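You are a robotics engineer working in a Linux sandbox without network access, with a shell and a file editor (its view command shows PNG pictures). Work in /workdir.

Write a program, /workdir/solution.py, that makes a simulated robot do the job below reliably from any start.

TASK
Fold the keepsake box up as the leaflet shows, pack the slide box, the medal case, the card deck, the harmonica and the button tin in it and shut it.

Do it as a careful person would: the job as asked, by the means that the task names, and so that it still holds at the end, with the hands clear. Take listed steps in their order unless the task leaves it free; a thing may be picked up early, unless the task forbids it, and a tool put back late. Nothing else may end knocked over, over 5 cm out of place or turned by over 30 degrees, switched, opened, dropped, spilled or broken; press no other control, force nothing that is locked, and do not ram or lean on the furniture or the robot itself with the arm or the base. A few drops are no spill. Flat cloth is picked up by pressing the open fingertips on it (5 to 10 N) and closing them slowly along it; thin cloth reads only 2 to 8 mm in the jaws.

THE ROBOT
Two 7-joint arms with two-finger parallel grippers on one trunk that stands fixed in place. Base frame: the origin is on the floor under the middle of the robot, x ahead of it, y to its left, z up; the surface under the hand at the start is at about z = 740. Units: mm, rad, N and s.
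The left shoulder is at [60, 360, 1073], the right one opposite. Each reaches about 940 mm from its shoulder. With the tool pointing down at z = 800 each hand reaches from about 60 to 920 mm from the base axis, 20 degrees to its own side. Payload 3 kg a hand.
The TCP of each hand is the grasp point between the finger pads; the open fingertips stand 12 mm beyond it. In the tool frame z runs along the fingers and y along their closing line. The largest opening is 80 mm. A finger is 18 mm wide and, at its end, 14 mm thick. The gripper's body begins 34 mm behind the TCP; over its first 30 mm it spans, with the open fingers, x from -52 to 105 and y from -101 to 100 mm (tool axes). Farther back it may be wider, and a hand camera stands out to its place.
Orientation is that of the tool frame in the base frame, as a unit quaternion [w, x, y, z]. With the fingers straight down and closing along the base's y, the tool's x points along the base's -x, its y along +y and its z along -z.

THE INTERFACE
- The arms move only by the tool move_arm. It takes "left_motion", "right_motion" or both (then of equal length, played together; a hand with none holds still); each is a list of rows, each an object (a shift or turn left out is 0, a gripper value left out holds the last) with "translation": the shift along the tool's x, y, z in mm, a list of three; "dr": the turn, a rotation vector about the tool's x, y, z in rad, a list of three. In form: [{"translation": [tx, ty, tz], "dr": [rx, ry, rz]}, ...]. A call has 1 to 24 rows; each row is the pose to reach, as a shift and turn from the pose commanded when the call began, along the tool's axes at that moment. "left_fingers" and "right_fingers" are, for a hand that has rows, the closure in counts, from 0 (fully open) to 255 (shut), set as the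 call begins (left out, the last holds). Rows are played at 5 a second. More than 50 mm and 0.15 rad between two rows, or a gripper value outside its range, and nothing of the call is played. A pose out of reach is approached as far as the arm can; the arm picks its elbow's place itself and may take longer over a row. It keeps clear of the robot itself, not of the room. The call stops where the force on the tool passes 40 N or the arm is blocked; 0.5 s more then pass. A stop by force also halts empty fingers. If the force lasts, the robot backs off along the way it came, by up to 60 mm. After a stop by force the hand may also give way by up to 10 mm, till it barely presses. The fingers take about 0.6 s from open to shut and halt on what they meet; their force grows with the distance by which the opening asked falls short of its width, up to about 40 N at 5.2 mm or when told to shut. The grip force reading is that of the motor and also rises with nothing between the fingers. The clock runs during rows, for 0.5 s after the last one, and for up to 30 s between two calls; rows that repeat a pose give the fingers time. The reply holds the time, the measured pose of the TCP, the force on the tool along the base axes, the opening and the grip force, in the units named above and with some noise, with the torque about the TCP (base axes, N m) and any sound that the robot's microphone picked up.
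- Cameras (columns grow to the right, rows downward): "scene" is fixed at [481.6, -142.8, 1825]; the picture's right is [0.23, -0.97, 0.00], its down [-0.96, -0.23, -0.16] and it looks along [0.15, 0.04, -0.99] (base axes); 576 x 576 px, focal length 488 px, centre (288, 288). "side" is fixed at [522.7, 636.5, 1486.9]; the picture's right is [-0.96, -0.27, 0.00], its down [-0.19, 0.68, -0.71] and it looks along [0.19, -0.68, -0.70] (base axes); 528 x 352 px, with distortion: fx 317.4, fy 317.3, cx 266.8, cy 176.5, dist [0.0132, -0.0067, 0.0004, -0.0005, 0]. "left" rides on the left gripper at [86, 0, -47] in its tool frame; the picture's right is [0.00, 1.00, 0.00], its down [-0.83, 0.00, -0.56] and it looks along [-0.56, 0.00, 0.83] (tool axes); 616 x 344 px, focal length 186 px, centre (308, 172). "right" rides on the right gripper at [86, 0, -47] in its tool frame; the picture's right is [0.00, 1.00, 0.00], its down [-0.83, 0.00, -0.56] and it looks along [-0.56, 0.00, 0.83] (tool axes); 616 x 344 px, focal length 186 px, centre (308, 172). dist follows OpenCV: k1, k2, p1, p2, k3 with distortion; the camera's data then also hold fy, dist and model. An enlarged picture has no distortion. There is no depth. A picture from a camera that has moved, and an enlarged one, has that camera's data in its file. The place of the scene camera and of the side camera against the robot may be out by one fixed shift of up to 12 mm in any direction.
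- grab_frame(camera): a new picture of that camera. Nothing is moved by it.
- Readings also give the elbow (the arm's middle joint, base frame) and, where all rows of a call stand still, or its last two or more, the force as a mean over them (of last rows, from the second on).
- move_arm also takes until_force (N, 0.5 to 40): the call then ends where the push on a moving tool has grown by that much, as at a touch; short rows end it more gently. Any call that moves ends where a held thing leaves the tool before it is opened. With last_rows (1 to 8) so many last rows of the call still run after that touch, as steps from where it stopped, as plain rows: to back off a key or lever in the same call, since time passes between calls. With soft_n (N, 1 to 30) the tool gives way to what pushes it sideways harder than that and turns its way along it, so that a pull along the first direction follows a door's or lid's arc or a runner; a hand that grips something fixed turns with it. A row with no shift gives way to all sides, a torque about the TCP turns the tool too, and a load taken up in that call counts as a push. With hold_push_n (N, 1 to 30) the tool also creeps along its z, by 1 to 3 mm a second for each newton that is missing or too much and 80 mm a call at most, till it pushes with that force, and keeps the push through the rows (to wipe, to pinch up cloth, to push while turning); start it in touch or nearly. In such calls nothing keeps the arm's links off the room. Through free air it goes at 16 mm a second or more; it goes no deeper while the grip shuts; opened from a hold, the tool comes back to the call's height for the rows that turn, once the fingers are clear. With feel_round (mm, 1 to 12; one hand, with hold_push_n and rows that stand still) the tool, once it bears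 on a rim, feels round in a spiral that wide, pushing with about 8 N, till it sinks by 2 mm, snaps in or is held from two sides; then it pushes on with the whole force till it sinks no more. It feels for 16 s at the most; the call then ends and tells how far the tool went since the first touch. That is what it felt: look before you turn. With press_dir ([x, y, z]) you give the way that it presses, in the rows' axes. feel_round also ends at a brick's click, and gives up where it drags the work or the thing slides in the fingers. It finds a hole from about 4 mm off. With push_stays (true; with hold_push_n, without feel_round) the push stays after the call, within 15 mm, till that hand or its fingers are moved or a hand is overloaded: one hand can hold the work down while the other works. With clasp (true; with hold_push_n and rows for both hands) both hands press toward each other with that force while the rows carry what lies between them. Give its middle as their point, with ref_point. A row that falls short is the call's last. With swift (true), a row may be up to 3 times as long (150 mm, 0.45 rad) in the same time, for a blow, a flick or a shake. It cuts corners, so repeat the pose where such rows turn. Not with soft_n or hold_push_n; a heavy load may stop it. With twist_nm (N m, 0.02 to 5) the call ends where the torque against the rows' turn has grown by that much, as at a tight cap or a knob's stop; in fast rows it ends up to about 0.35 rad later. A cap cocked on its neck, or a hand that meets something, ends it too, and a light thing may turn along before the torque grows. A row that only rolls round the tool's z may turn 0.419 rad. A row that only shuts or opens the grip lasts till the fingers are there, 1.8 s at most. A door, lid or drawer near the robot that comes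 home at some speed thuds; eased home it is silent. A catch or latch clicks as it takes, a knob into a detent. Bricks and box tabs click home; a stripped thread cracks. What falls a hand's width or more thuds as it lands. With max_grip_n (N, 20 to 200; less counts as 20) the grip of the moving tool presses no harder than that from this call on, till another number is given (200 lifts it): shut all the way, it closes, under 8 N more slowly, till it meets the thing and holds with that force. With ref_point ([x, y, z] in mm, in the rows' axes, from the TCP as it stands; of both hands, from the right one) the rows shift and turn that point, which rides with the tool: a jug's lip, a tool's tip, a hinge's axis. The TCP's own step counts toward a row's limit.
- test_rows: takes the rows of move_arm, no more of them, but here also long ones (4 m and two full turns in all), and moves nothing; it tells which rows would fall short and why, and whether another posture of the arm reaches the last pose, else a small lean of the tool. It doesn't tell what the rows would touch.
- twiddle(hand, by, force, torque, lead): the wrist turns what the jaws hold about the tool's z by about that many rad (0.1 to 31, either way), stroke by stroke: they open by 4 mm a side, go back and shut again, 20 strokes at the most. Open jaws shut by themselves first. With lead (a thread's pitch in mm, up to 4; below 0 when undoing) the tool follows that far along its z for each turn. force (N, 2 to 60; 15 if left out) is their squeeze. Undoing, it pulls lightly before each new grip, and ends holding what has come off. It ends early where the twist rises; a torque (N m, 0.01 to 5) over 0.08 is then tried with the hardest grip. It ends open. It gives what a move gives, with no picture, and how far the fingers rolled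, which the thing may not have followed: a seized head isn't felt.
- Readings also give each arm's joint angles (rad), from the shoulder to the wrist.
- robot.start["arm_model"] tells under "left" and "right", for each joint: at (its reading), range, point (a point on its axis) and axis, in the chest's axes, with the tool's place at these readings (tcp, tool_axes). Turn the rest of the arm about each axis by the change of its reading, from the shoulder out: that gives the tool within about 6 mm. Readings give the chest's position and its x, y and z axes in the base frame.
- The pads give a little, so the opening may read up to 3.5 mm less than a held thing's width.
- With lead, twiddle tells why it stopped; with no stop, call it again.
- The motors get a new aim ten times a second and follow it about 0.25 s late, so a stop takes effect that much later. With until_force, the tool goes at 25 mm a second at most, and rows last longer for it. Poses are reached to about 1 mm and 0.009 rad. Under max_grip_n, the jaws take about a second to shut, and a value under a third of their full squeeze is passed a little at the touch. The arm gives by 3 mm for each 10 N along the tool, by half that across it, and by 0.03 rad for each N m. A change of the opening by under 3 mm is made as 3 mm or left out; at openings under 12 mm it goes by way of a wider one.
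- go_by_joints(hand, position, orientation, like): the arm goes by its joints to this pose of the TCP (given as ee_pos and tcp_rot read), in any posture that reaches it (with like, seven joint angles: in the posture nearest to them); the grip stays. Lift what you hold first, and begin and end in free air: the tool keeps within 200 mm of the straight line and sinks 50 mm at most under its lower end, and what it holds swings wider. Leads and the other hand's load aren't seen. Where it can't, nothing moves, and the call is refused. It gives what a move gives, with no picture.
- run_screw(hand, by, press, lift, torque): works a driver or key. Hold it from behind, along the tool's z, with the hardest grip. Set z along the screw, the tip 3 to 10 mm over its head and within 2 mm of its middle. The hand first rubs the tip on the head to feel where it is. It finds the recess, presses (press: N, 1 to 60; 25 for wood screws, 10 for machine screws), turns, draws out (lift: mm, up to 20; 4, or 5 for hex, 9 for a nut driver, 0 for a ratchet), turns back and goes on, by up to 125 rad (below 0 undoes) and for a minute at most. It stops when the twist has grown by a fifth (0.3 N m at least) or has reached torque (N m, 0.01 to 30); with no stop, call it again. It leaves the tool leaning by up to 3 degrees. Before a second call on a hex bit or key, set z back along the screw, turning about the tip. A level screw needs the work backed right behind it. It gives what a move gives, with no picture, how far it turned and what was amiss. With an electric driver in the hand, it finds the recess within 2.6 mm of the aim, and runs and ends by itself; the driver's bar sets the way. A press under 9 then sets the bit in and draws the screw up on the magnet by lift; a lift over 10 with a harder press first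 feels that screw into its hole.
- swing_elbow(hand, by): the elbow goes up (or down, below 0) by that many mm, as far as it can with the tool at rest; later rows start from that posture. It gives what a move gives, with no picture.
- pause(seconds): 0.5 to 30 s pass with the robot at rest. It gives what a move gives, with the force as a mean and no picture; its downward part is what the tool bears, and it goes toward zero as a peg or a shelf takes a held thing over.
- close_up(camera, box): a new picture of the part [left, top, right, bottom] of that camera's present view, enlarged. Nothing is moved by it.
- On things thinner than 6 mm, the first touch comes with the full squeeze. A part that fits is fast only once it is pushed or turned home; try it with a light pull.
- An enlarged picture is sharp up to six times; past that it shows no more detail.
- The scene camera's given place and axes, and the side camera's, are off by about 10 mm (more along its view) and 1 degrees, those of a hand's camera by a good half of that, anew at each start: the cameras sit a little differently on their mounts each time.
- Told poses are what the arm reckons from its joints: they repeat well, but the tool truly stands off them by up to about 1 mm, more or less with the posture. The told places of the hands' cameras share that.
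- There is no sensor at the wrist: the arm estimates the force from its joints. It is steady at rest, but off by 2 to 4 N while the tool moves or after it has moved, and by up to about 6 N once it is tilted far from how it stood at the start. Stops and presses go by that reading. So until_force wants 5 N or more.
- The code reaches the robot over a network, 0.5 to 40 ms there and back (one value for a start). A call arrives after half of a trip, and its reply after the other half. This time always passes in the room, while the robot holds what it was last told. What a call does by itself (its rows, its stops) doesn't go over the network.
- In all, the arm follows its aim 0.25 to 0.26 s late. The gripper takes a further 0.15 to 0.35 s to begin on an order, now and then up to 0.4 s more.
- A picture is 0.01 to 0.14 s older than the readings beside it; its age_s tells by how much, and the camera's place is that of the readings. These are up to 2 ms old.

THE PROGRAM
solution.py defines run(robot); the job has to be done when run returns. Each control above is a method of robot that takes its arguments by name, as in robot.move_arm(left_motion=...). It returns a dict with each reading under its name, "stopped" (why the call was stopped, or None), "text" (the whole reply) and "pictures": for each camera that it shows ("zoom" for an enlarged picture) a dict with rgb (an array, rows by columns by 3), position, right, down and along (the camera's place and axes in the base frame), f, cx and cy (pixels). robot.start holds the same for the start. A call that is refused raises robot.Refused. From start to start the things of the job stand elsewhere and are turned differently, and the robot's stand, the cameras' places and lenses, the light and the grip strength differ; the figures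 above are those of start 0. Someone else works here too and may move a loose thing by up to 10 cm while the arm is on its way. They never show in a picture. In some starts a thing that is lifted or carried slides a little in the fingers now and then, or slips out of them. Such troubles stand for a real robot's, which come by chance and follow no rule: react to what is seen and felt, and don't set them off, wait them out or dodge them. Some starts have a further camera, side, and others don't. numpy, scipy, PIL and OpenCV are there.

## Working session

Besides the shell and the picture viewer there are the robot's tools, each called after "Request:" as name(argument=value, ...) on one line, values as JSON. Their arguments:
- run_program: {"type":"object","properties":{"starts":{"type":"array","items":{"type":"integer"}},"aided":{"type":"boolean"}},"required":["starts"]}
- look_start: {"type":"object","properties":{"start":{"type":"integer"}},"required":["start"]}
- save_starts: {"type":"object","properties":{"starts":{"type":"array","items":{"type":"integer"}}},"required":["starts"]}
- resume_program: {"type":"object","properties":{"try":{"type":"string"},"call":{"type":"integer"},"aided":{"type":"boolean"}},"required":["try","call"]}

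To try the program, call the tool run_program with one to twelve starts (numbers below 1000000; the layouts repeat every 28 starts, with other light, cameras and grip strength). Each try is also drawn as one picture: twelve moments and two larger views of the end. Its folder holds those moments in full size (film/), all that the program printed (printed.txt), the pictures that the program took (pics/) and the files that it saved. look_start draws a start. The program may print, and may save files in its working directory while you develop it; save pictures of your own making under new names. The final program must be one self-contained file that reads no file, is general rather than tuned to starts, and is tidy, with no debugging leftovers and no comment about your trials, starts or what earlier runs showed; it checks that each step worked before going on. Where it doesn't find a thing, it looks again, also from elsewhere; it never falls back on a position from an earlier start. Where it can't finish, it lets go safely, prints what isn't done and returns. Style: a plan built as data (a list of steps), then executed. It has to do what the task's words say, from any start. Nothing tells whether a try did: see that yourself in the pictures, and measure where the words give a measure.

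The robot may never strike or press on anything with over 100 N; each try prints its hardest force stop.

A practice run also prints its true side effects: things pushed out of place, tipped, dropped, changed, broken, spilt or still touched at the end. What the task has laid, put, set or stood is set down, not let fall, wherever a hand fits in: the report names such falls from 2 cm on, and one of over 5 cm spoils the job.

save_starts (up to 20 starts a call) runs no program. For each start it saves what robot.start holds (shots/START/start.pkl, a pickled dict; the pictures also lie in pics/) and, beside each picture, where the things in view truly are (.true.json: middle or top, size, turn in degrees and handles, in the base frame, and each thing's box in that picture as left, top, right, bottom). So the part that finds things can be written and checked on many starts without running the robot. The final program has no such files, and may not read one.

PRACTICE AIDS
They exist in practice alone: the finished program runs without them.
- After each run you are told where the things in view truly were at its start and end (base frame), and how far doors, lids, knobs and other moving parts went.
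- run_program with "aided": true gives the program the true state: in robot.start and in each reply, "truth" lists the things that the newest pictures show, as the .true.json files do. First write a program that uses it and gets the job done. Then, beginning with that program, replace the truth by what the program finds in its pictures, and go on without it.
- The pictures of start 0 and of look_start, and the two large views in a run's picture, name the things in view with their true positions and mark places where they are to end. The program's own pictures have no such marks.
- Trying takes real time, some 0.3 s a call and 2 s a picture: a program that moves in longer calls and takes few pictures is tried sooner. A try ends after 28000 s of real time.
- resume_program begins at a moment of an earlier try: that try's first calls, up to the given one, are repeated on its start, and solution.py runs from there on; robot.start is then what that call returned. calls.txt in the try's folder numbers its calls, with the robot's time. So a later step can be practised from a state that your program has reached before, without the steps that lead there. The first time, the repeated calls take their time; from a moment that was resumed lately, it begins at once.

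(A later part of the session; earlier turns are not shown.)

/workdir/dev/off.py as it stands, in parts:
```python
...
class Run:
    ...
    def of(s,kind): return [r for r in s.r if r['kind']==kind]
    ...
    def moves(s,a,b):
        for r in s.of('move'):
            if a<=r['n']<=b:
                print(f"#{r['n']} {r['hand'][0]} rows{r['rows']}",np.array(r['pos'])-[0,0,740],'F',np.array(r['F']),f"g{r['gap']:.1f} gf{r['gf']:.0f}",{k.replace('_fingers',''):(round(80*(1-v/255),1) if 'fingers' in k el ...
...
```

```bash
cd /workdir; cut -c1-190 runs/082_start10/log.txt | grep -v "sight\| > \|extra" | sed -n '1,200p'
```

```text
#0 0s STEP 0 find the blank (real 0)
#6 5s   found [0.65] at 619 -40 -5.1 err -3.1 2.9 -1.1 |  gain {'left': 2.2682926829268295, 'right': 2.0}
#6 5s STEP 1 tune the left camera (real 6)
#25 29s   tuned left [0.99, 0.99, 0.99] at 622 -44 -4.3 err -0.0 -0.7 -0.3 |  mount [-5.1, -0.44, 0.34, -0.14, -0.34, 0.83] cast [0.1, 0.02]
#25 29s STEP 2 tune the right camera (real 26)
#45 54s   tuned right [0.97, 0.97, 0.97] at 622 -44 -4.3 err 0.2 -0.6 -0.3 |  mount [3.64, -0.73, 8.13, 0.05, -0.83, -0.47] cast [0.06, 0.02]
#45 54s STEP 3 find the keepsakes (real 43)
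#52 63s   edge 450.0 work [600. -30.   0.]
#52 63s STEP 4 make room (real 50)
#52 63s STEP 5 raise the near side wall (real 50)
#59 72s   measure ok [0.99] 0.1s at 622 -45 -4.3 err 0.1 -1.6 -0.3 | 
#78 101s  < climb T 624 -42 -4 NS=6
#86 108s   measure ok [0.99] 0.1s at 621 -46 -4.1 err 0.3 -0.4 -0.1 | NS=6/6
#107 140s  < climb T 623 -45 -4 NS=16
#115 147s   measure ok [0.86] 0.1s at 619 -49 -3.8 err 0.1 -1.3 0.2 | NS=40/16
#115 147s   CHEAT ['near side']
#139 182s  < climb T 620 -48 -4 NS=28
#147 189s   measure ok [0.91] 0.1s at 617 -50 -3.7 err 0.4 -1.3 0.3 | NS=30/28
#165 213s  < sweep 124 T 619 -48 -4 NS=74
#173 220s   measure ok [0.99] 0.1s at 617 -49 -3.7 err 0.0 -0.4 0.3 | NS=72/71
#173 220s STEP 6 draw the blank into reach (real 234)
#176 223s   measure ok [1.0] 0.0s at 617 -49 -3.6 err 0.3 0.3 0.4 | NS=72/71
#186 234s   measure ok [1.0] 0.0s at 600 -31 -0.2 err 0.3 -0.9 -0.2 | NS=72/71
#186 234s STEP 7 raise the far side wall (real 248)
#192 239s   measure ok [0.95] 0.1s at 600 -31 -0.2 err 0.2 -1.1 -0.2 | NS=73/71
#213 273s  < climb T 597 -30 -1 NS=71 FS=2
#222 281s   measure ok [0.95] 0.1s at 596 -32 -0.9 err 0.4 -1.2 0.1 | NS=72/71 FS=3/2
#249 321s  < climb T 596 -31 -1 NS=71 FS=16
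#257 328s   measure ok [0.96] 0.1s at 594 -34 -1.1 err 0.2 -1.9 -0.1 | NS=72/71 FS=16/16
#286 369s  < climb T 594 -32 -1 NS=71 FS=24
#294 376s   measure ok [0.95] 0.1s at 592 -35 -1.2 err -0.1 -1.0 -0.2 | NS=72/71 FS=24/24
#323 412s  < climb T 592 -34 -1 NS=71 FS=70
#331 420s   measure ok [0.91] 0.1s at 583 -37 -2.1 err -0.6 -2.1 -0.1 | NS=73/71 FS=56/56
#347 441s  < sweep 124 T 581 -34 -2 NS=71 FS=70
#355 448s   measure ok [0.92] 0.1s at 581 -36 -2.4 err -0.1 -1.2 -0.4 | NS=73/71 FS=70/70
#355 448s STEP 8 crease the side walls upright (real 486)
#358 452s   measure ok [0.98] 0.0s at 581 -36 -2.4 err -0.5 -0.6 -0.4 | NS=72/71 FS=70/70
#368 464s   measure ok [1.0] 0.0s at 599 -31 0.1 err -0.7 -1.8 0.1 | NS=73/71 FS=70/70
#373 473s   measure ok [1.0] 0.0s at 600 -29 0.1 err -0.2 -0.1 0.1 | NS=72/71 FS=71/70
#375 476s  < hold_down T 600 -29 0 NS=71 FS=70
#381 484s   measure ok [0.94] 0.1s at 599 -32 -0.0 err -0.7 -3.1 -0.0 | NS=74/nan FS=70/70
#397 510s  < press_over T 602 -29 0 FS=96 ffe=-42 fbe=-42
#403 515s   measure ok [0.94] 0.1s at 602 -31 0.3 err 0.4 -1.9 0.3 | NS=72/nan FS=97/96 ffe=-42/-42 fbe=-43/-42
#409 520s   measure ok [0.96] 0.1s at 602 -30 0.3 err 0.3 -0.6 0.3 | NS=72/71 FS=97/nan ffe=-42/nan fbe=-43/-42
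#425 545s  < press_over T 604 -30 1 NS=95 nfe=-39 nbe=-40 fbe=-42
#431 550s   measure ok [0.95] 0.1s at 605 -31 0.8 err 0.8 -0.6 -0.2 | NS=95/95 nfe=-42/-39 nbe=-38/-40 FS=97/nan ffe=-42/nan fbe=-42/-42
#432 551s STEP 9 fold the back ears in (real 607)
#437 559s   measure ok [0.96] 0.0s at 603 -29 0.7 err 0.3 0.7 -0.3 | NS=95/95 nfe=-42/-39 nbe=-38/nan FS=97/96 ffe=-42/-42 fbe=-41/-42
#439 562s  < hold_down T 603 -30 1 NS=95 nfe=-39 FS=96 ffe=-42 fbe=-42
#442 567s   measure ok [0.98] 0.1s at 604 -29 0.8 err 0.6 1.1 -0.2 | NS=95/95 nfe=-42/-39 nbe=-38/nan FS=97/96 ffe=-41/-42 fbe=-43/-42
#451 587s   measure ok [0.96] 0.1s at 604 -28 0.8 err 0.6 1.7 -0.2 | NS=95/95 nfe=-42/-39 nbe=-38/nan FS=88/88 ffe=-41/-42 fbe=89/86
#454 590s   measure ok [0.8, 0.8, 0.8] 0.3s at 604 -30 0.7 err 0.8 0.3 -0.3 | NS=98/95 nfe=-42/-39 nbe=-40/-40 FS=89/88 ffe=-41/-42 fbe=88/nan
#463 608s   measure ok [0.8, 0.8, 0.8] 0.3s at 604 -30 0.7 err -0.2 -0.1 -0.3 | NS=92/90 nfe=-43/-39 nbe=88/87 FS=90/88 ffe=-41/-42 fbe=88/nan
#466 614s STEP 10 fold the front ears in (real 683)
#471 623s   measure ok [1.0] 0.0s at 603 -29 0.6 err 0.5 1.2 -0.4 | NS=91/90 nfe=-43/nan nbe=88/87 FS=89/88 ffe=-41/nan fbe=88/86
#473 626s  < hold_down T 603 -30 1 NS=90 nbe=87 FS=88 fbe=86
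#476 630s   measure ok [0.92] 0.1s at 603 -29 0.7 err 0.2 0.5 -0.3 | NS=91/nan nfe=-43/nan nbe=88/87 FS=89/88 ffe=-42/-42 fbe=88/86
#485 650s   measure ok [0.9] 0.1s at 603 -30 0.7 err 0.5 0.2 -0.3 | NS=91/nan nfe=-43/nan nbe=88/87 FS=90/89 ffe=85/83 fbe=88/86
#488 653s   measure ok [0.97] 0.1s at 604 -30 0.7 err 0.6 0.1 -0.3 | NS=89/90 nfe=-40/-39 nbe=88/87 FS=91/nan ffe=85/nan fbe=87/86
#497 672s   measure ok [0.92] 0.1s at 604 -30 0.7 err 0.7 0.2 -0.3 | NS=120/88 nfe=84/83 nbe=88/87 FS=91/nan ffe=85/nan fbe=86/86
#497 672s   CHEAT ['near side']
#500 677s STEP 11 crease the inner wall (real 757)
#508 689s   measure ok [1.0] 0.1s at 603 -29 0.8 err -0.1 0.8 -0.2 | NS=88/88 nfe=85/83 nbe=88/87 FS=91/89 ffe=85/83 fbe=86/86
#532 734s  < climb T 603 -30 1 WT=11 IW=-1 NS=88 nfe=83 nbe=87 FS=89 ffe=83 fbe=86
#540 742s   measure ok [0.98] 0.1s at 602 -30 0.6 err 0.8 -0.0 -0.4 | WT=0/11 IW=11/-1 NS=88/88 nfe=85/83 nbe=88/87 FS=91/89 ffe=85/83 fbe=86/86
#540 742s   CHEAT ['wall top', 'inner wall']
#563 780s  < climb T 602 -27 1 WT=14 NS=88 nfe=83 nbe=87 FS=89 ffe=82 fbe=86
#571 787s   measure ok [0.99] 0.1s at 600 -29 0.4 err -0.2 0.4 0.4 | WT=11/14 IW=3/-0 NS=88/88 nfe=85/83 nbe=88/87 FS=91/89 ffe=85/82 fbe=86/86
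#598 830s  < climb T 600 -30 0 WT=15 NS=88 nfe=82 nbe=87 FS=89 ffe=82 fbe=86
#606 839s   measure ok [0.96] 0.1s at 599 -29 0.1 err 0.6 0.1 0.1 | WT=11/15 IW=6/0 NS=88/88 nfe=85/82 nbe=88/87 FS=90/89 ffe=85/82 fbe=86/86
#631 881s  < climb T 598 -30 0 WT=15 NS=88 nfe=82 nbe=87 FS=89 ffe=82 fbe=86
#639 889s   measure ok [0.97] 0.1s at 597 -31 0.0 err 0.3 0.1 0.0 | WT=11/15 IW=5/1 NS=88/88 nfe=85/82 nbe=88/87 FS=91/89 ffe=85/82 fbe=86/86
#667 934s  < climb T 597 -31 0 WT=16 NS=88 nfe=82 nbe=86 FS=89 ffe=82 fbe=86
#675 943s   measure ok [0.98] 0.1s at 596 -31 -0.3 err -0.1 0.2 -0.3 | WT=11/16 IW=6/1 NS=88/88 nfe=85/82 nbe=88/86 FS=91/89 ffe=85/82 fbe=86/86
#699 984s  < climb T 596 -31 0 WT=27 NS=88 nfe=82 nbe=86 FS=89 ffe=82 fbe=86
#707 992s   measure ok [0.96] 0.1s at 595 -33 -0.5 err 1.0 0.3 0.5 | WT=11/27 IW=19/0 NS=88/88 nfe=85/82 nbe=88/86 FS=91/89 ffe=85/82 fbe=86/86
#707 992s   CHEAT ['wall top', 'inner wall']
#725 1017s  < sweep 122.7 T 595 -33 -1 WT=68 IW=2 NS=88 nfe=82 nbe=86 FS=89 ffe=82 fbe=86
#733 1025s   measure ok [0.86] 0.1s at 596 -34 -0.7 err 1.7 0.1 0.3 | WT=27/62 IW=39/2 NS=88/88 nfe=85/82 nbe=88/86 FS=92/89 ffe=85/82 fbe=86/86
#733 1025s   CHEAT ['wall top', 'inner wall']
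#733 1025s STEP 12 raise the front wall (real 1128)
#738 1034s   measure ok [0.95] 0.0s at 595 -33 -0.9 err 0.8 0.6 0.1 | WT=62/nan IW=2/nan NS=88/88 nfe=85/82 nbe=88/86 FS=90/89 ffe=85/82 fbe=86/86
#740 1037s   STOP move_arm stopped in row 2 (left hand): the force on the tool passed its limit at 40 N (the readings are  | T 594 -34 -1 NS=88 nfe=82 nbe=86 FS=89 ffe=82 fbe=86
#742 1039s  < let_go T 594 -34 -1 NS=88 nfe=82 nbe=86 FS=89 ffe=82 fbe=86
#745 1041s   measure ok [0.95] 0.0s at 595 -33 -1.0 err 0.9 0.5 0.0 | WT=62/nan IW=2/nan NS=88/88 nfe=85/82 nbe=88/86 FS=90/89 ffe=85/82 fbe=86/86
#747 1044s  < hold_down T 595 -34 -1 NS=88 nfe=82 nbe=86 FS=89 ffe=82 fbe=86
#753 1050s   measure ok [0.75, 0.75, 0.75] 0.6s at 595 -35 -1.1 err -0.1 -0.1 -0.1 | FW=-2/nan WT=63/62 IW=3/1 NS=88/88 nfe=85/82 nbe=88/86 FS=92/89 ffe=85/82 fbe=86/86
#760 1072s   STOP move_arm stopped in row 1 (left hand): the force on the tool passed its limit at 40 N (the readings are  | T 595 -34 -1 FW=42 WT=45 IW=-1 nfe=83 nbe=85 FS=87 ffe=83 fbe=86
#768 1078s   measure FAILED [0.47, 0.53, 0.4] 0.6s at 595 -35 -1.1 err -1.1 -1.1 -0.1 | FW=48/42 WT=63/45 IW=35/-1 NS=88/86 nfe=85/nan nbe=88/85 FS=92/87 ffe=85/83 fbe=86/86
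#768 1078s   CHEAT ['wall top', 'inner wall']
#768 1078s STEP 13 roll the inner wall into its slots (real 1194)
#776 1091s   STOP move_arm stopped in row 2 (right hand): the force on the tool passed its limit at 40 N (the readings are | T 596 -11 -1 FW=56 WT=89 IW=5 nfe=85 nbe=85 FS=87 ffe=85 fbe=85
#779 1096s  < let_go T 596 3 -1 FW=42 WT=58 IW=1 nfe=83 nbe=85 FS=87 ffe=83 fbe=85
#783 1100s   measure ok [0.55, 0.97] 0.1s at 597 3 -0.8 err 0.6 0.3 0.2 | FW=47/42 WT=45/nan IW=-1/1 NS=86/86 nfe=85/83 nbe=88/85 FS=88/87 ffe=85/83 fbe=86/85
#786 1102s   measure ok [0.95] 0.0s at 596 3 -0.8 err 0.5 0.2 0.2 | FW=47/nan WT=45/nan IW=-1/1 NS=86/86 nfe=85/83 nbe=88/85 FS=88/87 ffe=85/83 fbe=86/85
#788 1105s  < hold_down T 596 2 -1 FW=42 NS=86 nfe=83 nbe=84 FS=87 ffe=83 fbe=85
#794 1111s   measure ok [0.88] 0.1s at 595 3 -0.8 err -1.8 1.1 0.2 | FW=42/42 WT=49/58 IW=11/1 NS=86/86 nfe=85/83 nbe=88/84 FS=87/87 ffe=85/nan fbe=86/85
#794 1111s   CHEAT ['inner wall']
#803 1126s   STOP move_arm stopped in row 3 (right hand): the force on the tool passed its limit at 40 N (the readings are | T 598 4 -1 FW=62 WT=99 IW=4 nfe=88 nbe=84 FS=90 ffe=88 fbe=85
#806 1130s  < let_go T 598 12 -1 FW=42 WT=59 IW=1 NS=90 nfe=87 nbe=84 ffe=87 fbe=85
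#810 1137s   measure ok [0.97] 0.0s at 599 13 -1.0 err 0.8 0.8 0.0 | FW=42/42 WT=49/59 IW=1/1 NS=86/90 nfe=85/87 nbe=88/84 FS=92/90 ffe=85/87 fbe=86/nan
#810 1137s   CHEAT ['wall top']
#819 1149s   measure ok [0.9] 0.0s at 600 -31 -0.3 err -0.2 -0.8 -0.3 | FW=42/42 WT=59/59 IW=1/1 NS=88/86 nfe=85/83 nbe=88/84 FS=91/90 ffe=85/87 fbe=85/nan
#824 1157s   measure ok [0.95] 0.0s at 600 -29 -0.2 err 0.4 0.9 -0.2 | FW=42/nan WT=59/nan IW=1/1 NS=87/86 nfe=85/83 nbe=88/84 FS=91/90 ffe=85/87 fbe=85/85
#826 1160s  < hold_down T 600 -30 0 FW=42 NS=86 nfe=83 nbe=84 FS=90 ffe=87 fbe=85
#832 1166s   measure ok [0.87] 0.1s at 599 -31 0.0 err -2.0 -0.6 0.0 | FW=42/42 WT=57/59 IW=2/1 NS=87/86 nfe=85/83 nbe=88/84 FS=91/90 ffe=85/nan fbe=85/85
#841 1179s   STOP move_arm stopped in row 2 (right hand): the force on the tool passed its limit at 40 N (the readings are | T 602 -27 0 FW=79 WT=78 IW=2 nfe=88 nbe=84 FS=90 ffe=89 fbe=85
#844 1183s  < let_go T 602 -16 0 FW=46 WT=59 IW=1 NS=86 nfe=83 nbe=84 ffe=87 fbe=85
#844 1183s GAVE UP stopped in row 2 (right hand): the force on the tool passed its limit at 40 N (the readings are from after the stop); the commanded pose is now the measured one
#845 1184s  < let_go T 602 -16 0 FW=46 WT=59 IW=1 NS=86 nfe=83 nbe=84 ffe=87 fbe=85
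```

```bash
cd /workdir/dev; python3 - <<'E'
from off import *
r=Run('082_start10'); r.moves(738,779)
for s in (0,3,5,10,12):
    r=Run(f'082_start{s}'); m=r.of('move'); print(s,[(x['hand'][0],x['gf'],x['gap']) for x in m[:2]],[(x['hand'][0],x['gf']) for x in m[3:30] if x['gap']<1])
E
cd ..; grep -n "" runs/051*/printed.txt | cut -c1-400 | head -30; grep -h "inner wall" runs/04[1-9]*/printed.txt runs/050*/printed.txt | cut -c1-330 | head
```

```text
#739 l rows4 [596.4  51.2  16.6] F [0.2 0.2 0.2] g0.0 gf18 {} T 594 -34 -1 NS=88 nfe=82 nbe=86 FS=89 ffe=82 fbe=86 
#740 l rows8 [596.   50.9  15.1] F [1.2 0.3 1.4] g0.0 gf18 {'hold_push_n': 28, 'push_stays': True} T 594 -34 -1 NS=88 nfe=82 nbe=86 FS=89 ffe=82 fbe=86 STOP
#741 l rows3 [596.4  51.  129.3] F [ 0.5  0.2 -2.2] g0.0 gf0 {} T 594 -34 -1 NS=88 nfe=82 nbe=86 FS=89 ffe=82 fbe=86 
#742 r rows4 [ 350.9 -409.8  229.3] F [ 0.6  1.9 -1.9] g79.9 gf0 {'max_grip_n': 200, 'right': 80.0} T 594 -34 -1 NS=88 nfe=82 nbe=86 FS=89 ffe=82 fbe=86 
#743 l rows1 [596.2  51.9 126.5] F [ 1.5  0.9 -0.8] g0.0 gf0 {'left': 0.0} T 594 -34 -1 NS=88 nfe=82 nbe=86 FS=89 ffe=82 fbe=86 
#746 l rows4 [596.7  51.2  16.4] F [-0.3  0.4  0.1] g0.0 gf0 {} T 594 -34 -1 NS=88 nfe=82 nbe=86 FS=89 ffe=82 fbe=86 
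#747 l rows8 [597.1  50.9  15. ] F [-5.2  5.  29.9] g0.0 gf0 {'hold_push_n': 28, 'push_stays': True} T 595 -34 -1 NS=88 nfe=82 nbe=86 FS=89 ffe=82 fbe=86 
#748 r rows8 [ 591.8 -273.   112.4] F [-1.1  0.3  1. ] g50.0 gf0 {'right': 49.9} T 595 -35 -1 WT=62 IW=1 NS=88 nbe=86 FS=89 ffe=82 fbe=86 
#751 r rows3 [ 593.2 -173.7  142.4] F [-0.4  0.1 -2.4] g50.0 gf0 {'right': 49.9} T 595 -35 -1 WT=62 IW=1 NS=88 nfe=82 nbe=86 FS=89 ffe=82 fbe=86 
#754 r rows7 [ 591.2 -212.5   27. ] F [0.7 2.  1.8] g43.7 gf0 {'right': 43.9} T 595 -35 -1 WT=62 IW=1 nfe=82 nbe=86 FS=89 ffe=82 fbe=86 
#755 r rows6 [ 591.4 -208.1   28.6] F [0.9 8.6 3.3] g3.0 gf24 {'max_grip_n': 20, 'right': 0.0} T 595 -35 -1 WT=56 IW=6 nfe=82 nbe=86 FS=89 ffe=82 fbe=86 
#756 r rows24 [ 592.9 -158.5   84.6] F [ 0.5 -4.1 -3.3] g3.0 gf24 {} T 596 -35 -1 tilt1 FW=65 WT=35 IW=-4 BW=1 nfe=86 nbe=86 FS=87 ffe=87 fbe=86 
#757 r rows5 [ 595.3 -142.2   89.6] F [-3.2 -1.9 -6.1] g3.0 gf24 {} T 597 -34 -1 tilt2 FW=78 WT=28 IW=-5 BW=2 nfe=88 nbe=86 FS=87 ffe=88 fbe=86 
#759 r rows8 [ 593.  -167.8   81.9] F [ 0.5  2.5 -4. ] g2.7 gf24 {} T 596 -34 -1 tilt2 FW=56 WT=36 IW=-2 BW=2 nfe=85 nbe=86 FS=87 ffe=86 fbe=86 
#760 r rows4 [ 593.2 -167.6   80.4] F [-0.1  1.3  0.2] g39.7 gf0 {'max_grip_n': 200, 'right': 39.8} T 595 -34 -1 FW=42 WT=45 IW=-1 nfe=83 nbe=85 FS=87 ffe=83 fbe=86 STOP
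#761 r rows4 [ 592.6 -168.7   81.8] F [0.9 1.1 0.3] g39.7 gf0 {'max_grip_n': 200, 'right': 39.8} T 595 -34 -1 FW=42 WT=45 IW=-1 nfe=83 nbe=85 FS=87 ffe=83 fbe=86 
#762 r rows2 [ 592.6 -168.4  142.2] F [-1.1 -0.1 -0.5] g39.7 gf0 {} T 595 -34 -1 FW=42 WT=45 IW=-1 NS=86 nfe=83 nbe=85 FS=87 fbe=86 
#763 r rows3 [ 590.1 -274.5  111.1] F [-0.4  1.2 -0.6] g49.7 gf0 {'right': 49.9} T 595 -34 -1 FW=42 WT=45 IW=-1 NS=86 nfe=83 nbe=85 FS=87 fbe=86 
#766 r rows3 [ 593.2 -175.4  142.5] F [-1.3  1.5  0.3] g49.7 gf0 {'right': 49.9} T 596 -34 -1 FW=42 WT=45 IW=-1 NS=86 nbe=85 FS=87 ffe=83 fbe=86 
#769 r rows7 [ 591.  -249.4   56.3] F [ 0.8  0.4 -0.1] g52.9 gf0 {'right': 52.1} T 596 -34 -1 FW=42 WT=45 IW=-1 nfe=83 nbe=85 FS=87 ffe=83 fbe=86 
#770 r rows9 [ 591.5 -215.    78.6] F [ 1.4  1.5 -0.3] g52.9 gf0 {'right': 52.1} T 596 -34 -1 FW=43 WT=53 nfe=83 nbe=85 FS=87 ffe=84 fbe=86 
#771 r rows7 [ 591.6 -181.5   84.9] F [0.6 0.7 0.2] g52.9 gf0 {'right': 52.1} T 596 -34 -1 FW=54 WT=63 IW=1 nfe=85 nbe=85 FS=87 ffe=85 fbe=86 
#772 r rows6 [ 592.6 -154.9   79.4] F [ 0.6  1.1 -0.1] g52.7 gf0 {'right': 52.1} T 596 -34 -1 FW=63 WT=73 IW=2 nfe=86 nbe=85 FS=87 ffe=86 fbe=86 
#773 r rows3 [ 592.8 -146.9   71.8] F [0.  0.3 2. ] g52.9 gf0 {'right': 52.1} T 596 -34 -1 FW=64 WT=82 IW=4 nfe=86 nbe=85 FS=87 ffe=87 fbe=86 
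#774 r rows3 [ 593.5 -136.3   70.4] F [-2.  -3.   6.3] g34.8 gf0 {'right': 34.8} T 596 -26 -1 FW=77 WT=72 IW=3 nfe=88 nbe=85 FS=87 ffe=88 fbe=86 
#775 r rows2 [ 593.7 -137.9   69.7] F [-8.3 -7.3 24. ] g36.7 gf0 {'right': 37.3} T 596 -26 -1 FW=74 WT=76 IW=3 nfe=88 nbe=85 FS=87 ffe=88 fbe=86 
#776 r rows3 [ 593.7 -135.6   66. ] F [0.4 1.1 0.4] g34.6 gf0 {'right': 35.1} T 596 -11 -1 FW=56 WT=89 IW=5 nfe=85 nbe=85 FS=87 ffe=85 fbe=85 STOP
#777 l rows3 [596.9  52.4 128.1] F [ 0.9 -0.4 -1.2] g0.0 gf0 {} T 596 -8 -1 FW=52 WT=89 IW=6 nfe=84 nbe=85 FS=87 ffe=85 fbe=85 
#778 r rows4 [ 593.8 -136.    66.3] F [-0.4  1.  -0.2] g49.7 gf0 {'max_grip_n': 200, 'right': 49.9} T 596 -2 -1 FW=54 WT=86 IW=5 nfe=85 nbe=85 FS=87 ffe=85 fbe=85 
#779 r rows2 [ 593.4 -135.8  130. ] F [ 0.1  0.2 -2.2] g49.7 gf0 {} T 596 3 -1 FW=42 WT=58 IW=1 nfe=83 nbe=85 FS=87 ffe=83 fbe=85 
0 [('l', 28.0, 0.0), ('r', 30.9, 0.0)] [('l', 27.6), ('l', 28.2), ('l', 28.4), ('l', 28.3), ('l', 28.2), ('l', 27.4), ('l', 27.8), ('l', 28.4), ('r', 31.1), ('r', 31.2), ('r', 31.0), ('r', 31.3), ('r', 30.8), ('r', 30.8), ('l', 27.8), ('r', 31.3), ('r', 31.1), ('r', 31.0)]
3 [('l', 26.2, 0.0), ('r', 25.5, 0.0)] [('l', 26.0), ('l', 25.9), ('l', 26.0), ('l', 25.7), ('l', 25.6), ('l', 25.6), ('l', 25.5), ('l', 25.4), ('r', 25.2), ('r', 25.7), ('r', 25.5), ('r', 25.6), ('r', 25.4), ('r', 25.5), ('l', 25.3), ('r', 25.0), ('r', 25.8), ('l', 25.8)]
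5 [('l', 16.9, 0.0), ('r', 20.6, 0.0)] [('l', 18.3), ('l', 17.3), ('l', 17.0), ('l', 17.7), ('l', 17.4), ('l', 17.7), ('l', 17.3), ('l', 17.5), ('r', 19.5), ('r', 20.4), ('r', 20.7), ('r', 20.5), ('r', 20.5), ('r', 20.6), ('l', 17.4), ('r', 20.5), ('r', 20.6), ('r', 20.3)]
10 [('l', 18.1, 0.0), ('r', 14.2, 0.0)] [('l', 18.3), ('l', 18.3), ('l', 18.5), ('l', 18.2), ('l', 18.4), ('l', 18.7), ('l', 18.3), ('l', 18.2), ('r', 14.1), ('r', 13.9), ('r', 14.5), ('r', 13.9), ('r', 13.9), ('r', 14.0), ('l', 18.2), ('r', 14.1), ('r', 14.0), ('l', 18.3)]
12 [('l', 22.4, 0.0), ('r', 22.7, 0.0)] [('r', 24.3), ('r', 23.5), ('r', 23.2), ('r', 24.4), ('r', 23.1), ('r', 23.3), ('r', 23.6), ('r', 23.6), ('l', 21.8), ('l', 22.2), ('l', 22.5), ('l', 22.5), ('l', 21.9), ('l', 22.4), ('r', 23.2), ('l', 22.5), ('l', 22.6), ('l', 22.3)]
1:inner wall s:a26 g68.0/1 u0 z16 |7:a37 g63.2/1 u0 z18 |12:a48 g58.6/1 u-1 z16 |16:a57 g53.7/0 u-1 z18 |20:a68 g49.1/1 u-4 z18 |23:a78 g44.6/1 u-2 z21 |26:a88 g39.7/0 u-3 z21 |28:a96 g35.9/0 u-4 z21 |30:a104 g31.9/0 u-3 z23 |c:a111 g27.3/1 u-4 z21 |c:a118 g22.4/0 u-3 z22 |c:a126 g19.7/5 u-6 z20 |c:a138 g16.2/4 u-4 z23
2:  rest 75.39999999999999 [635.0, -2.0, 742.0]
3:0/4+72
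4:['6.5:0/2+65 F1,-2', '8.5:0/2+65 F0,-1', '13:1/2+66 F0,-2', '22:4/4+81 F0,-2', '35:3/6+94 F-0,-1', '50:3/7+102 F-0,-0', '62:3/7+102 F0,0', '74:1/3+72 F1,-1', '84:1/3+72 F2,-1'] rest -0/1+54 [635.0, -9.0, 741.0]
5:CALL 43
6:(50, 45) -0/1+57 [ 2  0 -1] g52.4/0 [-9.0, 741.0] s89,87 e84,82 []
7:(70, 46) -0/1+57 [ 1  0 -2] g52.4/0 [-9.0, 741.0] s89,87 e84,82 []
8:(86, 48) -0/1+57 [1 3 0] g52.4/0 [-9.0, 741.0] s89,87 e84,82 []
9:(88, 62) -0/1+57 [-1  2  0] g52.4/0 [-9.0, 741.0] s89,87 e84,82 []
10:(89, 76) -0/1+57 [-1  1  0] g34.6/0 [-9.0, 741.0] s89,87 e84,82 []
11:(89, 90) -0/1+58 [-1  1  0] g37.5/0 [-9.0, 741.0] s89,87 e84,82 []
12:(89, 105) -0/1+58 [0 1 0] g34.6/0 [-9.0, 741.0] s89,87 e84,82 []
13:(89, 120) -0/1+58 [ 1  1 -1] g31.6/0 [-9.0, 741.0] s89,87 e84,82 []
14:(90, 135) -0/1+58 [1 0 0] g28.6/0 [-9.0, 741.0] s89,87 e84,82 []
15:(90, 150) -0/1+58 [0 0 0] g24.6/0 [-9.0, 741.0] s89,87 e84,82 []
16:(90, 162) -0/1+58 [ 1  0 -1] g19.4/0 [-9.0, 741.0] s89,87 e84,82 []
17:(90, 172) -0/1+58 [ 1  1 -1] g14.6/0 [-9.0, 741.0] s89,87 e84,82 []
18:(90, 180) -0/1+58 [ 1  1 -1] g8.9/0 [-9.0, 741.0] s89,87 e84,82 []
19:-0/1+58 0.0 nts allow a turn about the tool's z of: [0.873, -4.538]
20:chest position: [-0.6, -0.1, 1072.9]
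21:chest axes: [[1.0, 0.0, 0.0006], [0.0, 1.0, 0.0], [-0.0006, 0.0, 1.0]]
22:stops so far: 4, the hardest at 45 N
23:#63 snap [636.0, -9.0, 741.0] 0.0 0 {'wall top': 0.9, 'left front ear': 84.2, 'right front ear': 82.2, 'inner wall': 58.0, 'left back ear': 88.4, 'right back ear': 86.2, 'left side': 88.9}
inner wall s:a0 g74.5/7 u4 z22 |t:a4 g74.0/6 u4 z22 |s:a4 g73.4/17 u5 z23 |8:a12 g72.9/16 u7 z22 |11:a16 g72.6/16 u8 z23 |14:a20 g72.1/14 u9 z24
inner wall s:a0 g74.0/7 u3 z20 |t:a4 g73.7/6 u6 z21 |s:a4 g73.2/18 u5 z21 |8:a12 g72.6/16 u9 z25 |11:a16 g72.4/16 u8 z23 |14:a21 g71.8/14 u9 z26
inner wall s:a1 g72.6/6 u4 z20 |t:a4 g72.4/6 u6 z23 |s:a5 g71.6/17 u6 z22 |8:a13 g71.3/16 u6 z22 |11:a16 g71.0/16 u8 z23 |14:a21 g70.5/13 u10 z27
inner wall s:a0 g74.0/7 u3 z20 |t:a4 g73.7/7 u5 z23 |s:a4 g71.8/14 u6 z24 |8:a12 g71.3/12 u8 z21 |11:a16 g71.0/12 u9 z25 |14:a20 g70.5/11 u8 z25
inner wall s:a0 g74.5/7 u3 z21 |t:a4 g74.2/6 u6 z22 |s:a4 g73.7/17 u5 z22 |8:a12 g73.2/17 u6 z22 |12:a18 g72.6/14 u7 z23 |16:a24 g71.8/13 u7 z25 |19:a28 g71.3/11 u8 z28 |22:a34 g69.1/13 u7 z28
inner wall s:a6 g74.0/7 u3 z20 |t:a10 g73.7/6 u5 z20 |s:a10 g73.4/14 u4 z22 |8:a18 g72.6/12 u5 z19 |13:a26 g71.8/11 u5 z22 |18:a34 g70.5/8 u6 z23 |22:a42 g68.6/9 u5 z24 |26:a40 g60.5/5 u4 z23 |30:a46 g59.4/2 u2 z22
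inner wall s:a14 g74.5/8 u4 z22 |t:a18 g73.7/6 u5 z21 |s:a18 g73.4/14 u6 z21 |8:a27 g72.4/11 u3 z22 |13:a35 g71.0/8 u3 z20 |18:a44 g68.6/9 u4 z22 |22:a48 g61.6/0 u2 z22 |26:a55 g59.7/2 u3 z24 |30:a63 g56.7/3 u2 z24
#145 snap [647.0, 2.0, 741.0] -2.0 0 {'inner wall': 26.8, 'left back ear': 92.2, 'front wall': 41.0, 'right back ear': 94.1, 'left front ear': 78.5, 'left side': 79.8, 'right front ear': 80.6}
#19 snap [656.0, 11.0, 741.0] -1.0 0 {'inner wall': 69.3, 'wall top': 19.0, 'front wall': 82.7, 'left back ear': 92.2, 'right front ear': 87.6, 'left front ear': 90.1, 'right back ear': 93.9, 'left side': 76.5}
#20 snap [656.0, 11.0, 741.0] -1.0 0 {'inner wall': 69.3, 'wall top': 19.0, 'front wall': 82.5, 'left back ear': 92.2, 'right front ear': 87.5, 'left front ear': 89.7, 'right back ear': 93.9, 'left side': 76.6}
```

```bash
cd /workdir; for s in 12 5; do echo == $s; cut -c1-170 runs/082_start$s/log.txt | grep -v "sight\| > \|extra" | sed -n '/STEP 11/,$p' | sed -E 's/ (NS|FS|nfe|nbe|ffe|fbe)=[-0-9na/]+//g'; done; echo == 0; cut -c1-200 runs/082_start0/log.txt | tail -22;  echo == 3; cut -c1-200 runs/082_start3/log.txt | tail -22
```

```text
== 12
#458 607s STEP 11 crease the inner wall (real 663)
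#466 619s   measure ok [0.98] 0.1s at 594 -31 -0.3 err -0.2 0.9 -0.3 |
#485 645s   STOP move_arm stopped in row 3 (left hand): the force on the tool passed its limit at 45 N (the readings are  | T 595 -29 0 WT=6 IW=-1 FS=
#493 653s   measure ok [0.99] 0.1s at 594 -30 -0.2 err -0.1 1.1 -0.2 | WT=0/6 IW=5/-1
#518 689s  < climb T 594 -30 0 WT=17
#526 696s   measure ok [0.97] 0.1s at 593 -31 -0.3 err 0.8 1.0 0.7 | WT=0/17 IW=18/-1
#526 696s   CHEAT ['wall top', 'inner wall']
#552 729s  < climb T 593 -30 0 WT=27
#560 736s   measure ok [0.98] 0.1s at 590 -33 -0.6 err 0.4 1.4 0.4 | WT=17/27 IW=11/1
#560 736s   CHEAT ['wall top', 'inner wall']
#578 760s  < sweep 122.7 T 592 -34 -1 WT=68 IW=2
#586 766s   measure ok [0.75, 0.63, 0.71] 0.5s at 592 -33 -0.7 err 1.2 1.2 0.3 | WT=28/62 IW=39/2
#586 766s   CHEAT ['wall top', 'inner wall']
#586 766s STEP 12 raise the front wall (real 830)
#591 774s   measure ok [0.97] 0.0s at 592 -33 -0.9 err 0.5 1.3 0.1 | WT=62/nan IW=2/nan
#593 778s  < hold_down T 592 -34 -1
#599 785s   measure ok [0.82, 0.82, 0.82] 0.7s at 593 -34 -1.1 err 0.9 1.5 -0.1 | WT=63/62 IW=-1/1
#613 814s   measure FAILED [0.55, 0.55, 0.55] 0.5s at 593 -34 -1.1 err -0.1 1.5 -0.1 | FW=48/46 WT=63/42 IW=35/-1
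#613 814s   CHEAT ['wall top', 'inner wall']
#613 814s STEP 13 roll the inner wall into its slots (real 890)
#626 834s   STOP move_arm stopped in row 1 (left hand): the held thing left the tool; the commanded pose is now the measu | T 593 -35 -1 FW=90 WT=98 IW=49 F
#699 924s  < seat_tabs T 593 -36 -1 FW=90 WT=70 IW=106
#706 929s   measure ok [0.75, 0.77, 0.76] 0.4s at 592 -34 -1.1 err -0.5 2.0 -0.1 | FW=86/90 WT=87/70 IW=93/105
#706 929s   CHEAT ['wall top', 'inner wall']
#718 946s   STOP move_arm stopped in row 1 (left hand): the held thing left the tool; the commanded pose is now the measu | T 593 -36 -1 FW=89 WT=73 IW=77 F
#721 950s   STOP move_arm stopped in row 1 (left hand): the held thing left the tool; the commanded pose is now the measu | T 594 -36 -1 FW=88 WT=76 IW=86 F
#726 956s   STOP move_arm stopped in row 4 (right hand): the force on the tool passed its limit at 40 N (the readings are | T 593 -36 -1 FW=89 WT=75 IW=96 F
#730 962s  < let_go T 594 -48 -1 tilt14 FW=87 WT=71 IW=80 BW=2
#734 968s   measure FAILED [0.0, 0.03, 0.38] 0.4s at 592 -34 -1.1 err 221.5 312.0 -21.1 | FW=86/86 WT=70/66 IW=105/74 fbe
#734 968s   CHEAT ['x', 'y', 'yaw', 'inner wall']
#737 973s  < let_go T 238 -341 162 tilt179 
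#740 983s  < let_go T 238 -341 162 tilt179 
#740 983s GAVE UP out of reach
#741 985s  < let_go T 238 -341 162 tilt179 
== 5
#456 611s STEP 11 crease the inner wall (real 680)
#464 623s   measure ok [1.0] 0.1s at 590 -31 -0.6 err 0.4 -0.8 0.4 | IW=1/-0
#488 657s  < climb T 590 -29 -1 WT=11 IW=-1
#496 664s   measure ok [0.97] 0.1s at 589 -31 -0.8 err -0.1 -1.3 0.2 | WT=0/11 IW=12/-1
#496 664s   CHEAT ['wall top', 'inner wall']
#515 690s   STOP move_arm stopped in row 3 (right hand): the force on the tool passed its limit at 42 N (the readings are | T 590 -27 -1 WT=14 f
#523 697s   measure ok [0.9] 0.1s at 590 -32 -0.8 err -0.0 -1.7 0.2 | WT=11/14 IW=3/-0
#548 728s  < climb T 591 -30 -1 WT=24
#556 735s   measure ok [0.92] 0.1s at 588 -33 -0.8 err 1.1 -1.7 0.2 | WT=11/24 IW=15/1
#556 735s   CHEAT ['wall top', 'inner wall']
#584 769s  < climb T 587 -33 -1 WT=61 IW=4
#592 776s   measure ok [0.93] 0.1s at 587 -34 -1.1 err 1.0 -1.6 -0.1 | WT=25/45 IW=26/1
#592 776s   CHEAT ['wall top', 'inner wall']
#608 797s  < sweep 122.7 T 586 -32 -1 WT=67 IW=1
#616 804s   measure ok [0.88] 0.1s at 586 -33 -1.5 err 1.0 -1.2 0.5 | WT=45/62 IW=21/1
#616 804s   CHEAT ['wall top', 'inner wall']
#616 804s STEP 12 raise the front wall (real 883)
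#621 812s   measure ok [0.95] 0.0s at 585 -31 -1.6 err -0.2 0.6 0.4 | WT=62/nan IW=1/nan
#623 816s  < hold_down T 585 -32 -2
#629 821s   measure ok [0.78, 0.76, 0.76] 0.5s at 585 -34 -1.9 err -0.3 -0.9 0.1 | WT=63/62 IW=2/1
#636 842s   STOP move_arm stopped in row 1 (left hand): the force on the tool passed its limit at 40 N (the readings are  | T 587 -33 -2 FW=44 WT=43 IW=-1 F
#644 848s   measure ok [0.61, 0.61, 0.61] 0.6s at 589 -34 -2.2 err -0.8 -0.6 -0.2 | FW=44/44 WT=63/43 IW=121/-1
#644 848s   CHEAT ['wall top', 'inner wall']
#644 848s STEP 13 roll the inner wall into its slots (real 941)
#655 866s   STOP move_arm stopped in row 1 (right hand): the force on the tool passed its limit at 42 N (the readings are | T 593 -1 -1 FW=46 WT=108 IW=8 nbe
#658 870s  < let_go T 593 3 -2 FW=45 WT=62 IW=1
#662 874s   measure ok [0.41, 0.97] 0.1s at 593 4 -1.5 err -0.5 1.1 0.5 | FW=44/45 WT=43/nan IW=-1/1
#665 876s   measure ok [0.95] 0.0s at 592 4 -1.7 err -0.6 1.4 0.3 | FW=44/nan WT=43/nan IW=-1/1
#667 880s  < hold_down T 593 3 -2 FW=45
#673 886s   measure ok [0.83, 0.84, 0.82] 0.5s at 591 1 -1.3 err -1.8 -1.5 0.7 | FW=45/45 WT=45/62 IW=18/1
#673 886s   CHEAT ['wall top', 'inner wall']
#681 899s   STOP move_arm stopped in row 2 (right hand): the force on the tool passed its limit at 40 N (the readings are | T 595 7 -1 FW=60 WT=88 IW=2
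#684 903s  < let_go T 595 24 -1 FW=41 WT=62 IW=2
#688 910s   measure ok [0.85] 0.0s at 594 22 -1.8 err -0.8 -2.0 -0.8 | FW=45/41 WT=62/62 IW=1/2
#691 912s   measure ok [0.88] 0.0s at 594 22 -1.8 err -0.6 -1.8 -0.8 | FW=45/41 WT=62/62 IW=1/2
#700 924s   measure ok [0.95] 0.0s at 603 -29 0.2 err 1.2 -0.8 0.2 | FW=45/41 WT=62/62 IW=1/2
#705 933s   measure ok [0.97] 0.0s at 602 -26 0.4 err 0.1 1.8 0.4 | FW=45/nan WT=62/nan IW=1/2
#707 936s  < hold_down T 602 -28 0 FW=41
#713 942s   measure ok [0.87] 0.2s at 601 -29 0.6 err -2.5 -1.4 0.6 | FW=41/41 WT=58/62 IW=4/2
#723 958s   STOP move_arm stopped in row 2 (right hand): the force on the tool passed its limit at 46 N (the readings are | T 604 -26 0 FW=62 WT=103 IW=4 FS
#726 963s  < let_go T 604 -22 0 FW=45 WT=62 IW=1
#726 963s GAVE UP stopped in row 2 (right hand): the force on the tool passed its limit at 46 N (the readings are from after the stop); the commanded pose is now the meas
#727 965s  < let_go T 604 -22 0 FW=45 WT=62 IW=1
== 0
#481 572s  > let_go
#482 572s   extra {'left hand out of reach, approached as far as the arm can': 'row 1 (row 1: the arm would meet the other arm; short by 5.0 mm and 0.0 rad)'}
#483 574s  < let_go T 605 -28 1 NS=95 nfe=-38 nbe=-39 ffe=-41 fbe=87
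#485 577s  > hold_down right 0 -135
#488 579s   measure ok [0.9] 0.0s at 604 -31 0.6 err -0.9 -3.3 -0.4 | NS=94/95 nfe=-42/-38 nbe=-35/nan FS=89/89 ffe=-40/-41 fbe=88/87
#490 582s  < hold_down T 605 -28 1 NS=95 nfe=-38 FS=89 ffe=-41 fbe=87
#493 586s   measure ok [0.88] 0.1s at 605 -29 0.7 err 0.4 -0.9 -0.3 | NS=94/95 nfe=-42/-38 nbe=-35/nan FS=90/89 ffe=-40/-41 fbe=88/87
#494 588s   extra {'left hand out of reach, approached as far as the arm can': 'row 4 (row 4: the arm would meet the other arm; short by 16.0 mm and 0.0 rad)'}
#494 588s  > let_go
#495 588s   extra {'left hand out of reach, approached as far as the arm can': 'row 1 (row 1: the arm would meet the other arm; short by 7.0 mm and 0.0 rad)'}
#496 590s  < let_go T 605 -29 1 NS=95 nfe=-38 nbe=-39 ffe=-41 fbe=87
#498 593s  > hold_down right 0 -135
#501 595s   measure ok [0.88] 0.0s at 604 -32 0.6 err -1.4 -2.7 -0.4 | NS=94/95 nfe=-42/-38 nbe=-35/nan FS=89/89 ffe=-40/-41 fbe=88/87
#503 598s  < hold_down T 605 -29 1 NS=95 nfe=-38 FS=89 ffe=-41 fbe=87
#506 603s   measure ok [0.9] 0.1s at 605 -29 0.6 err 0.2 -0.4 -0.4 | NS=94/95 nfe=-42/-38 nbe=-35/nan FS=90/89 ffe=-40/-41 fbe=88/87
#507 604s   extra {'left hand out of reach, approached as far as the arm can': 'row 4 (row 4: the arm would meet the other arm; short by 15.0 mm and 0.0 rad)'}
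#507 604s  > let_go
#508 605s   extra {'left hand out of reach, approached as far as the arm can': 'row 1 (row 1: the arm would meet the other arm; short by 4.0 mm and 0.0 rad)'}
#509 606s  < let_go T 604 -29 1 NS=95 nfe=-38 nbe=-39 ffe=-41 fbe=87
#509 606s GAVE UP out of reach
#509 606s  > let_go
#510 607s  < let_go T 604 -29 1 NS=95 nfe=-38 nbe=-39 ffe=-41 fbe=87
== 3
#52 60s   sight medal case ok [729.1 564.3 -18. ] err [ 2.1  2.3 -5. ] [0.83, 0.0]
#52 60s   sight harmonica ok [ 735.9 -311.4  111. ] err [ 1.9  2.6 -1. ] [0.77, 0.96]
#52 60s   sight slide box ok [556.9 503.3 -33. ] err [0.9 1.3 1. ] [0.97, 0.0]
#52 60s   sight card deck ok [ 599.3 -291.2   -9. ] err [1.3 1.8 1. ] [0.26, 1.02]
#52 60s   sight button tin ok [ 857. -152.    0.] err [ 4. -0. -3.] [0.92, 0.81]
#52 60s   edge 500.0 work [600. -30.   0.]
#52 60s STEP 4 make room (real 50)
#56 66s   sight harmonica ok [ 735.2 -314.4  111. ] err [ 1.2 -0.4 -1. ] [0.97]
#56 66s  > spare_place right harmonica
#56 66s  < spare_place [680.0, -400.0, 0.0] T 671 14 -13 
#56 66s  > take right harmonica
#59 71s  < take True T 671 14 -13 
#59 71s  > put_down right harmonica [680.0, -400.0, 0.0]
#61 74s  > lower right harmonica
#64 79s  < lower True T 671 14 -13 
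#66 80s   sight harmonica ok [ 680.  -399.4    0. ] err [2.  0.6 0. ] [0.98]
#66 80s  < put_down T 671 14 -13 
#69 82s   sight card deck ok [ 598.7 -292.2   -9. ] err [0.7 0.8 1. ] [0.94]
#69 82s  > spare_place right card deck
#69 82s GAVE UP there is no room to put the card deck aside
#69 82s  > let_go
#71 85s  < let_go T 671 14 -13 
```

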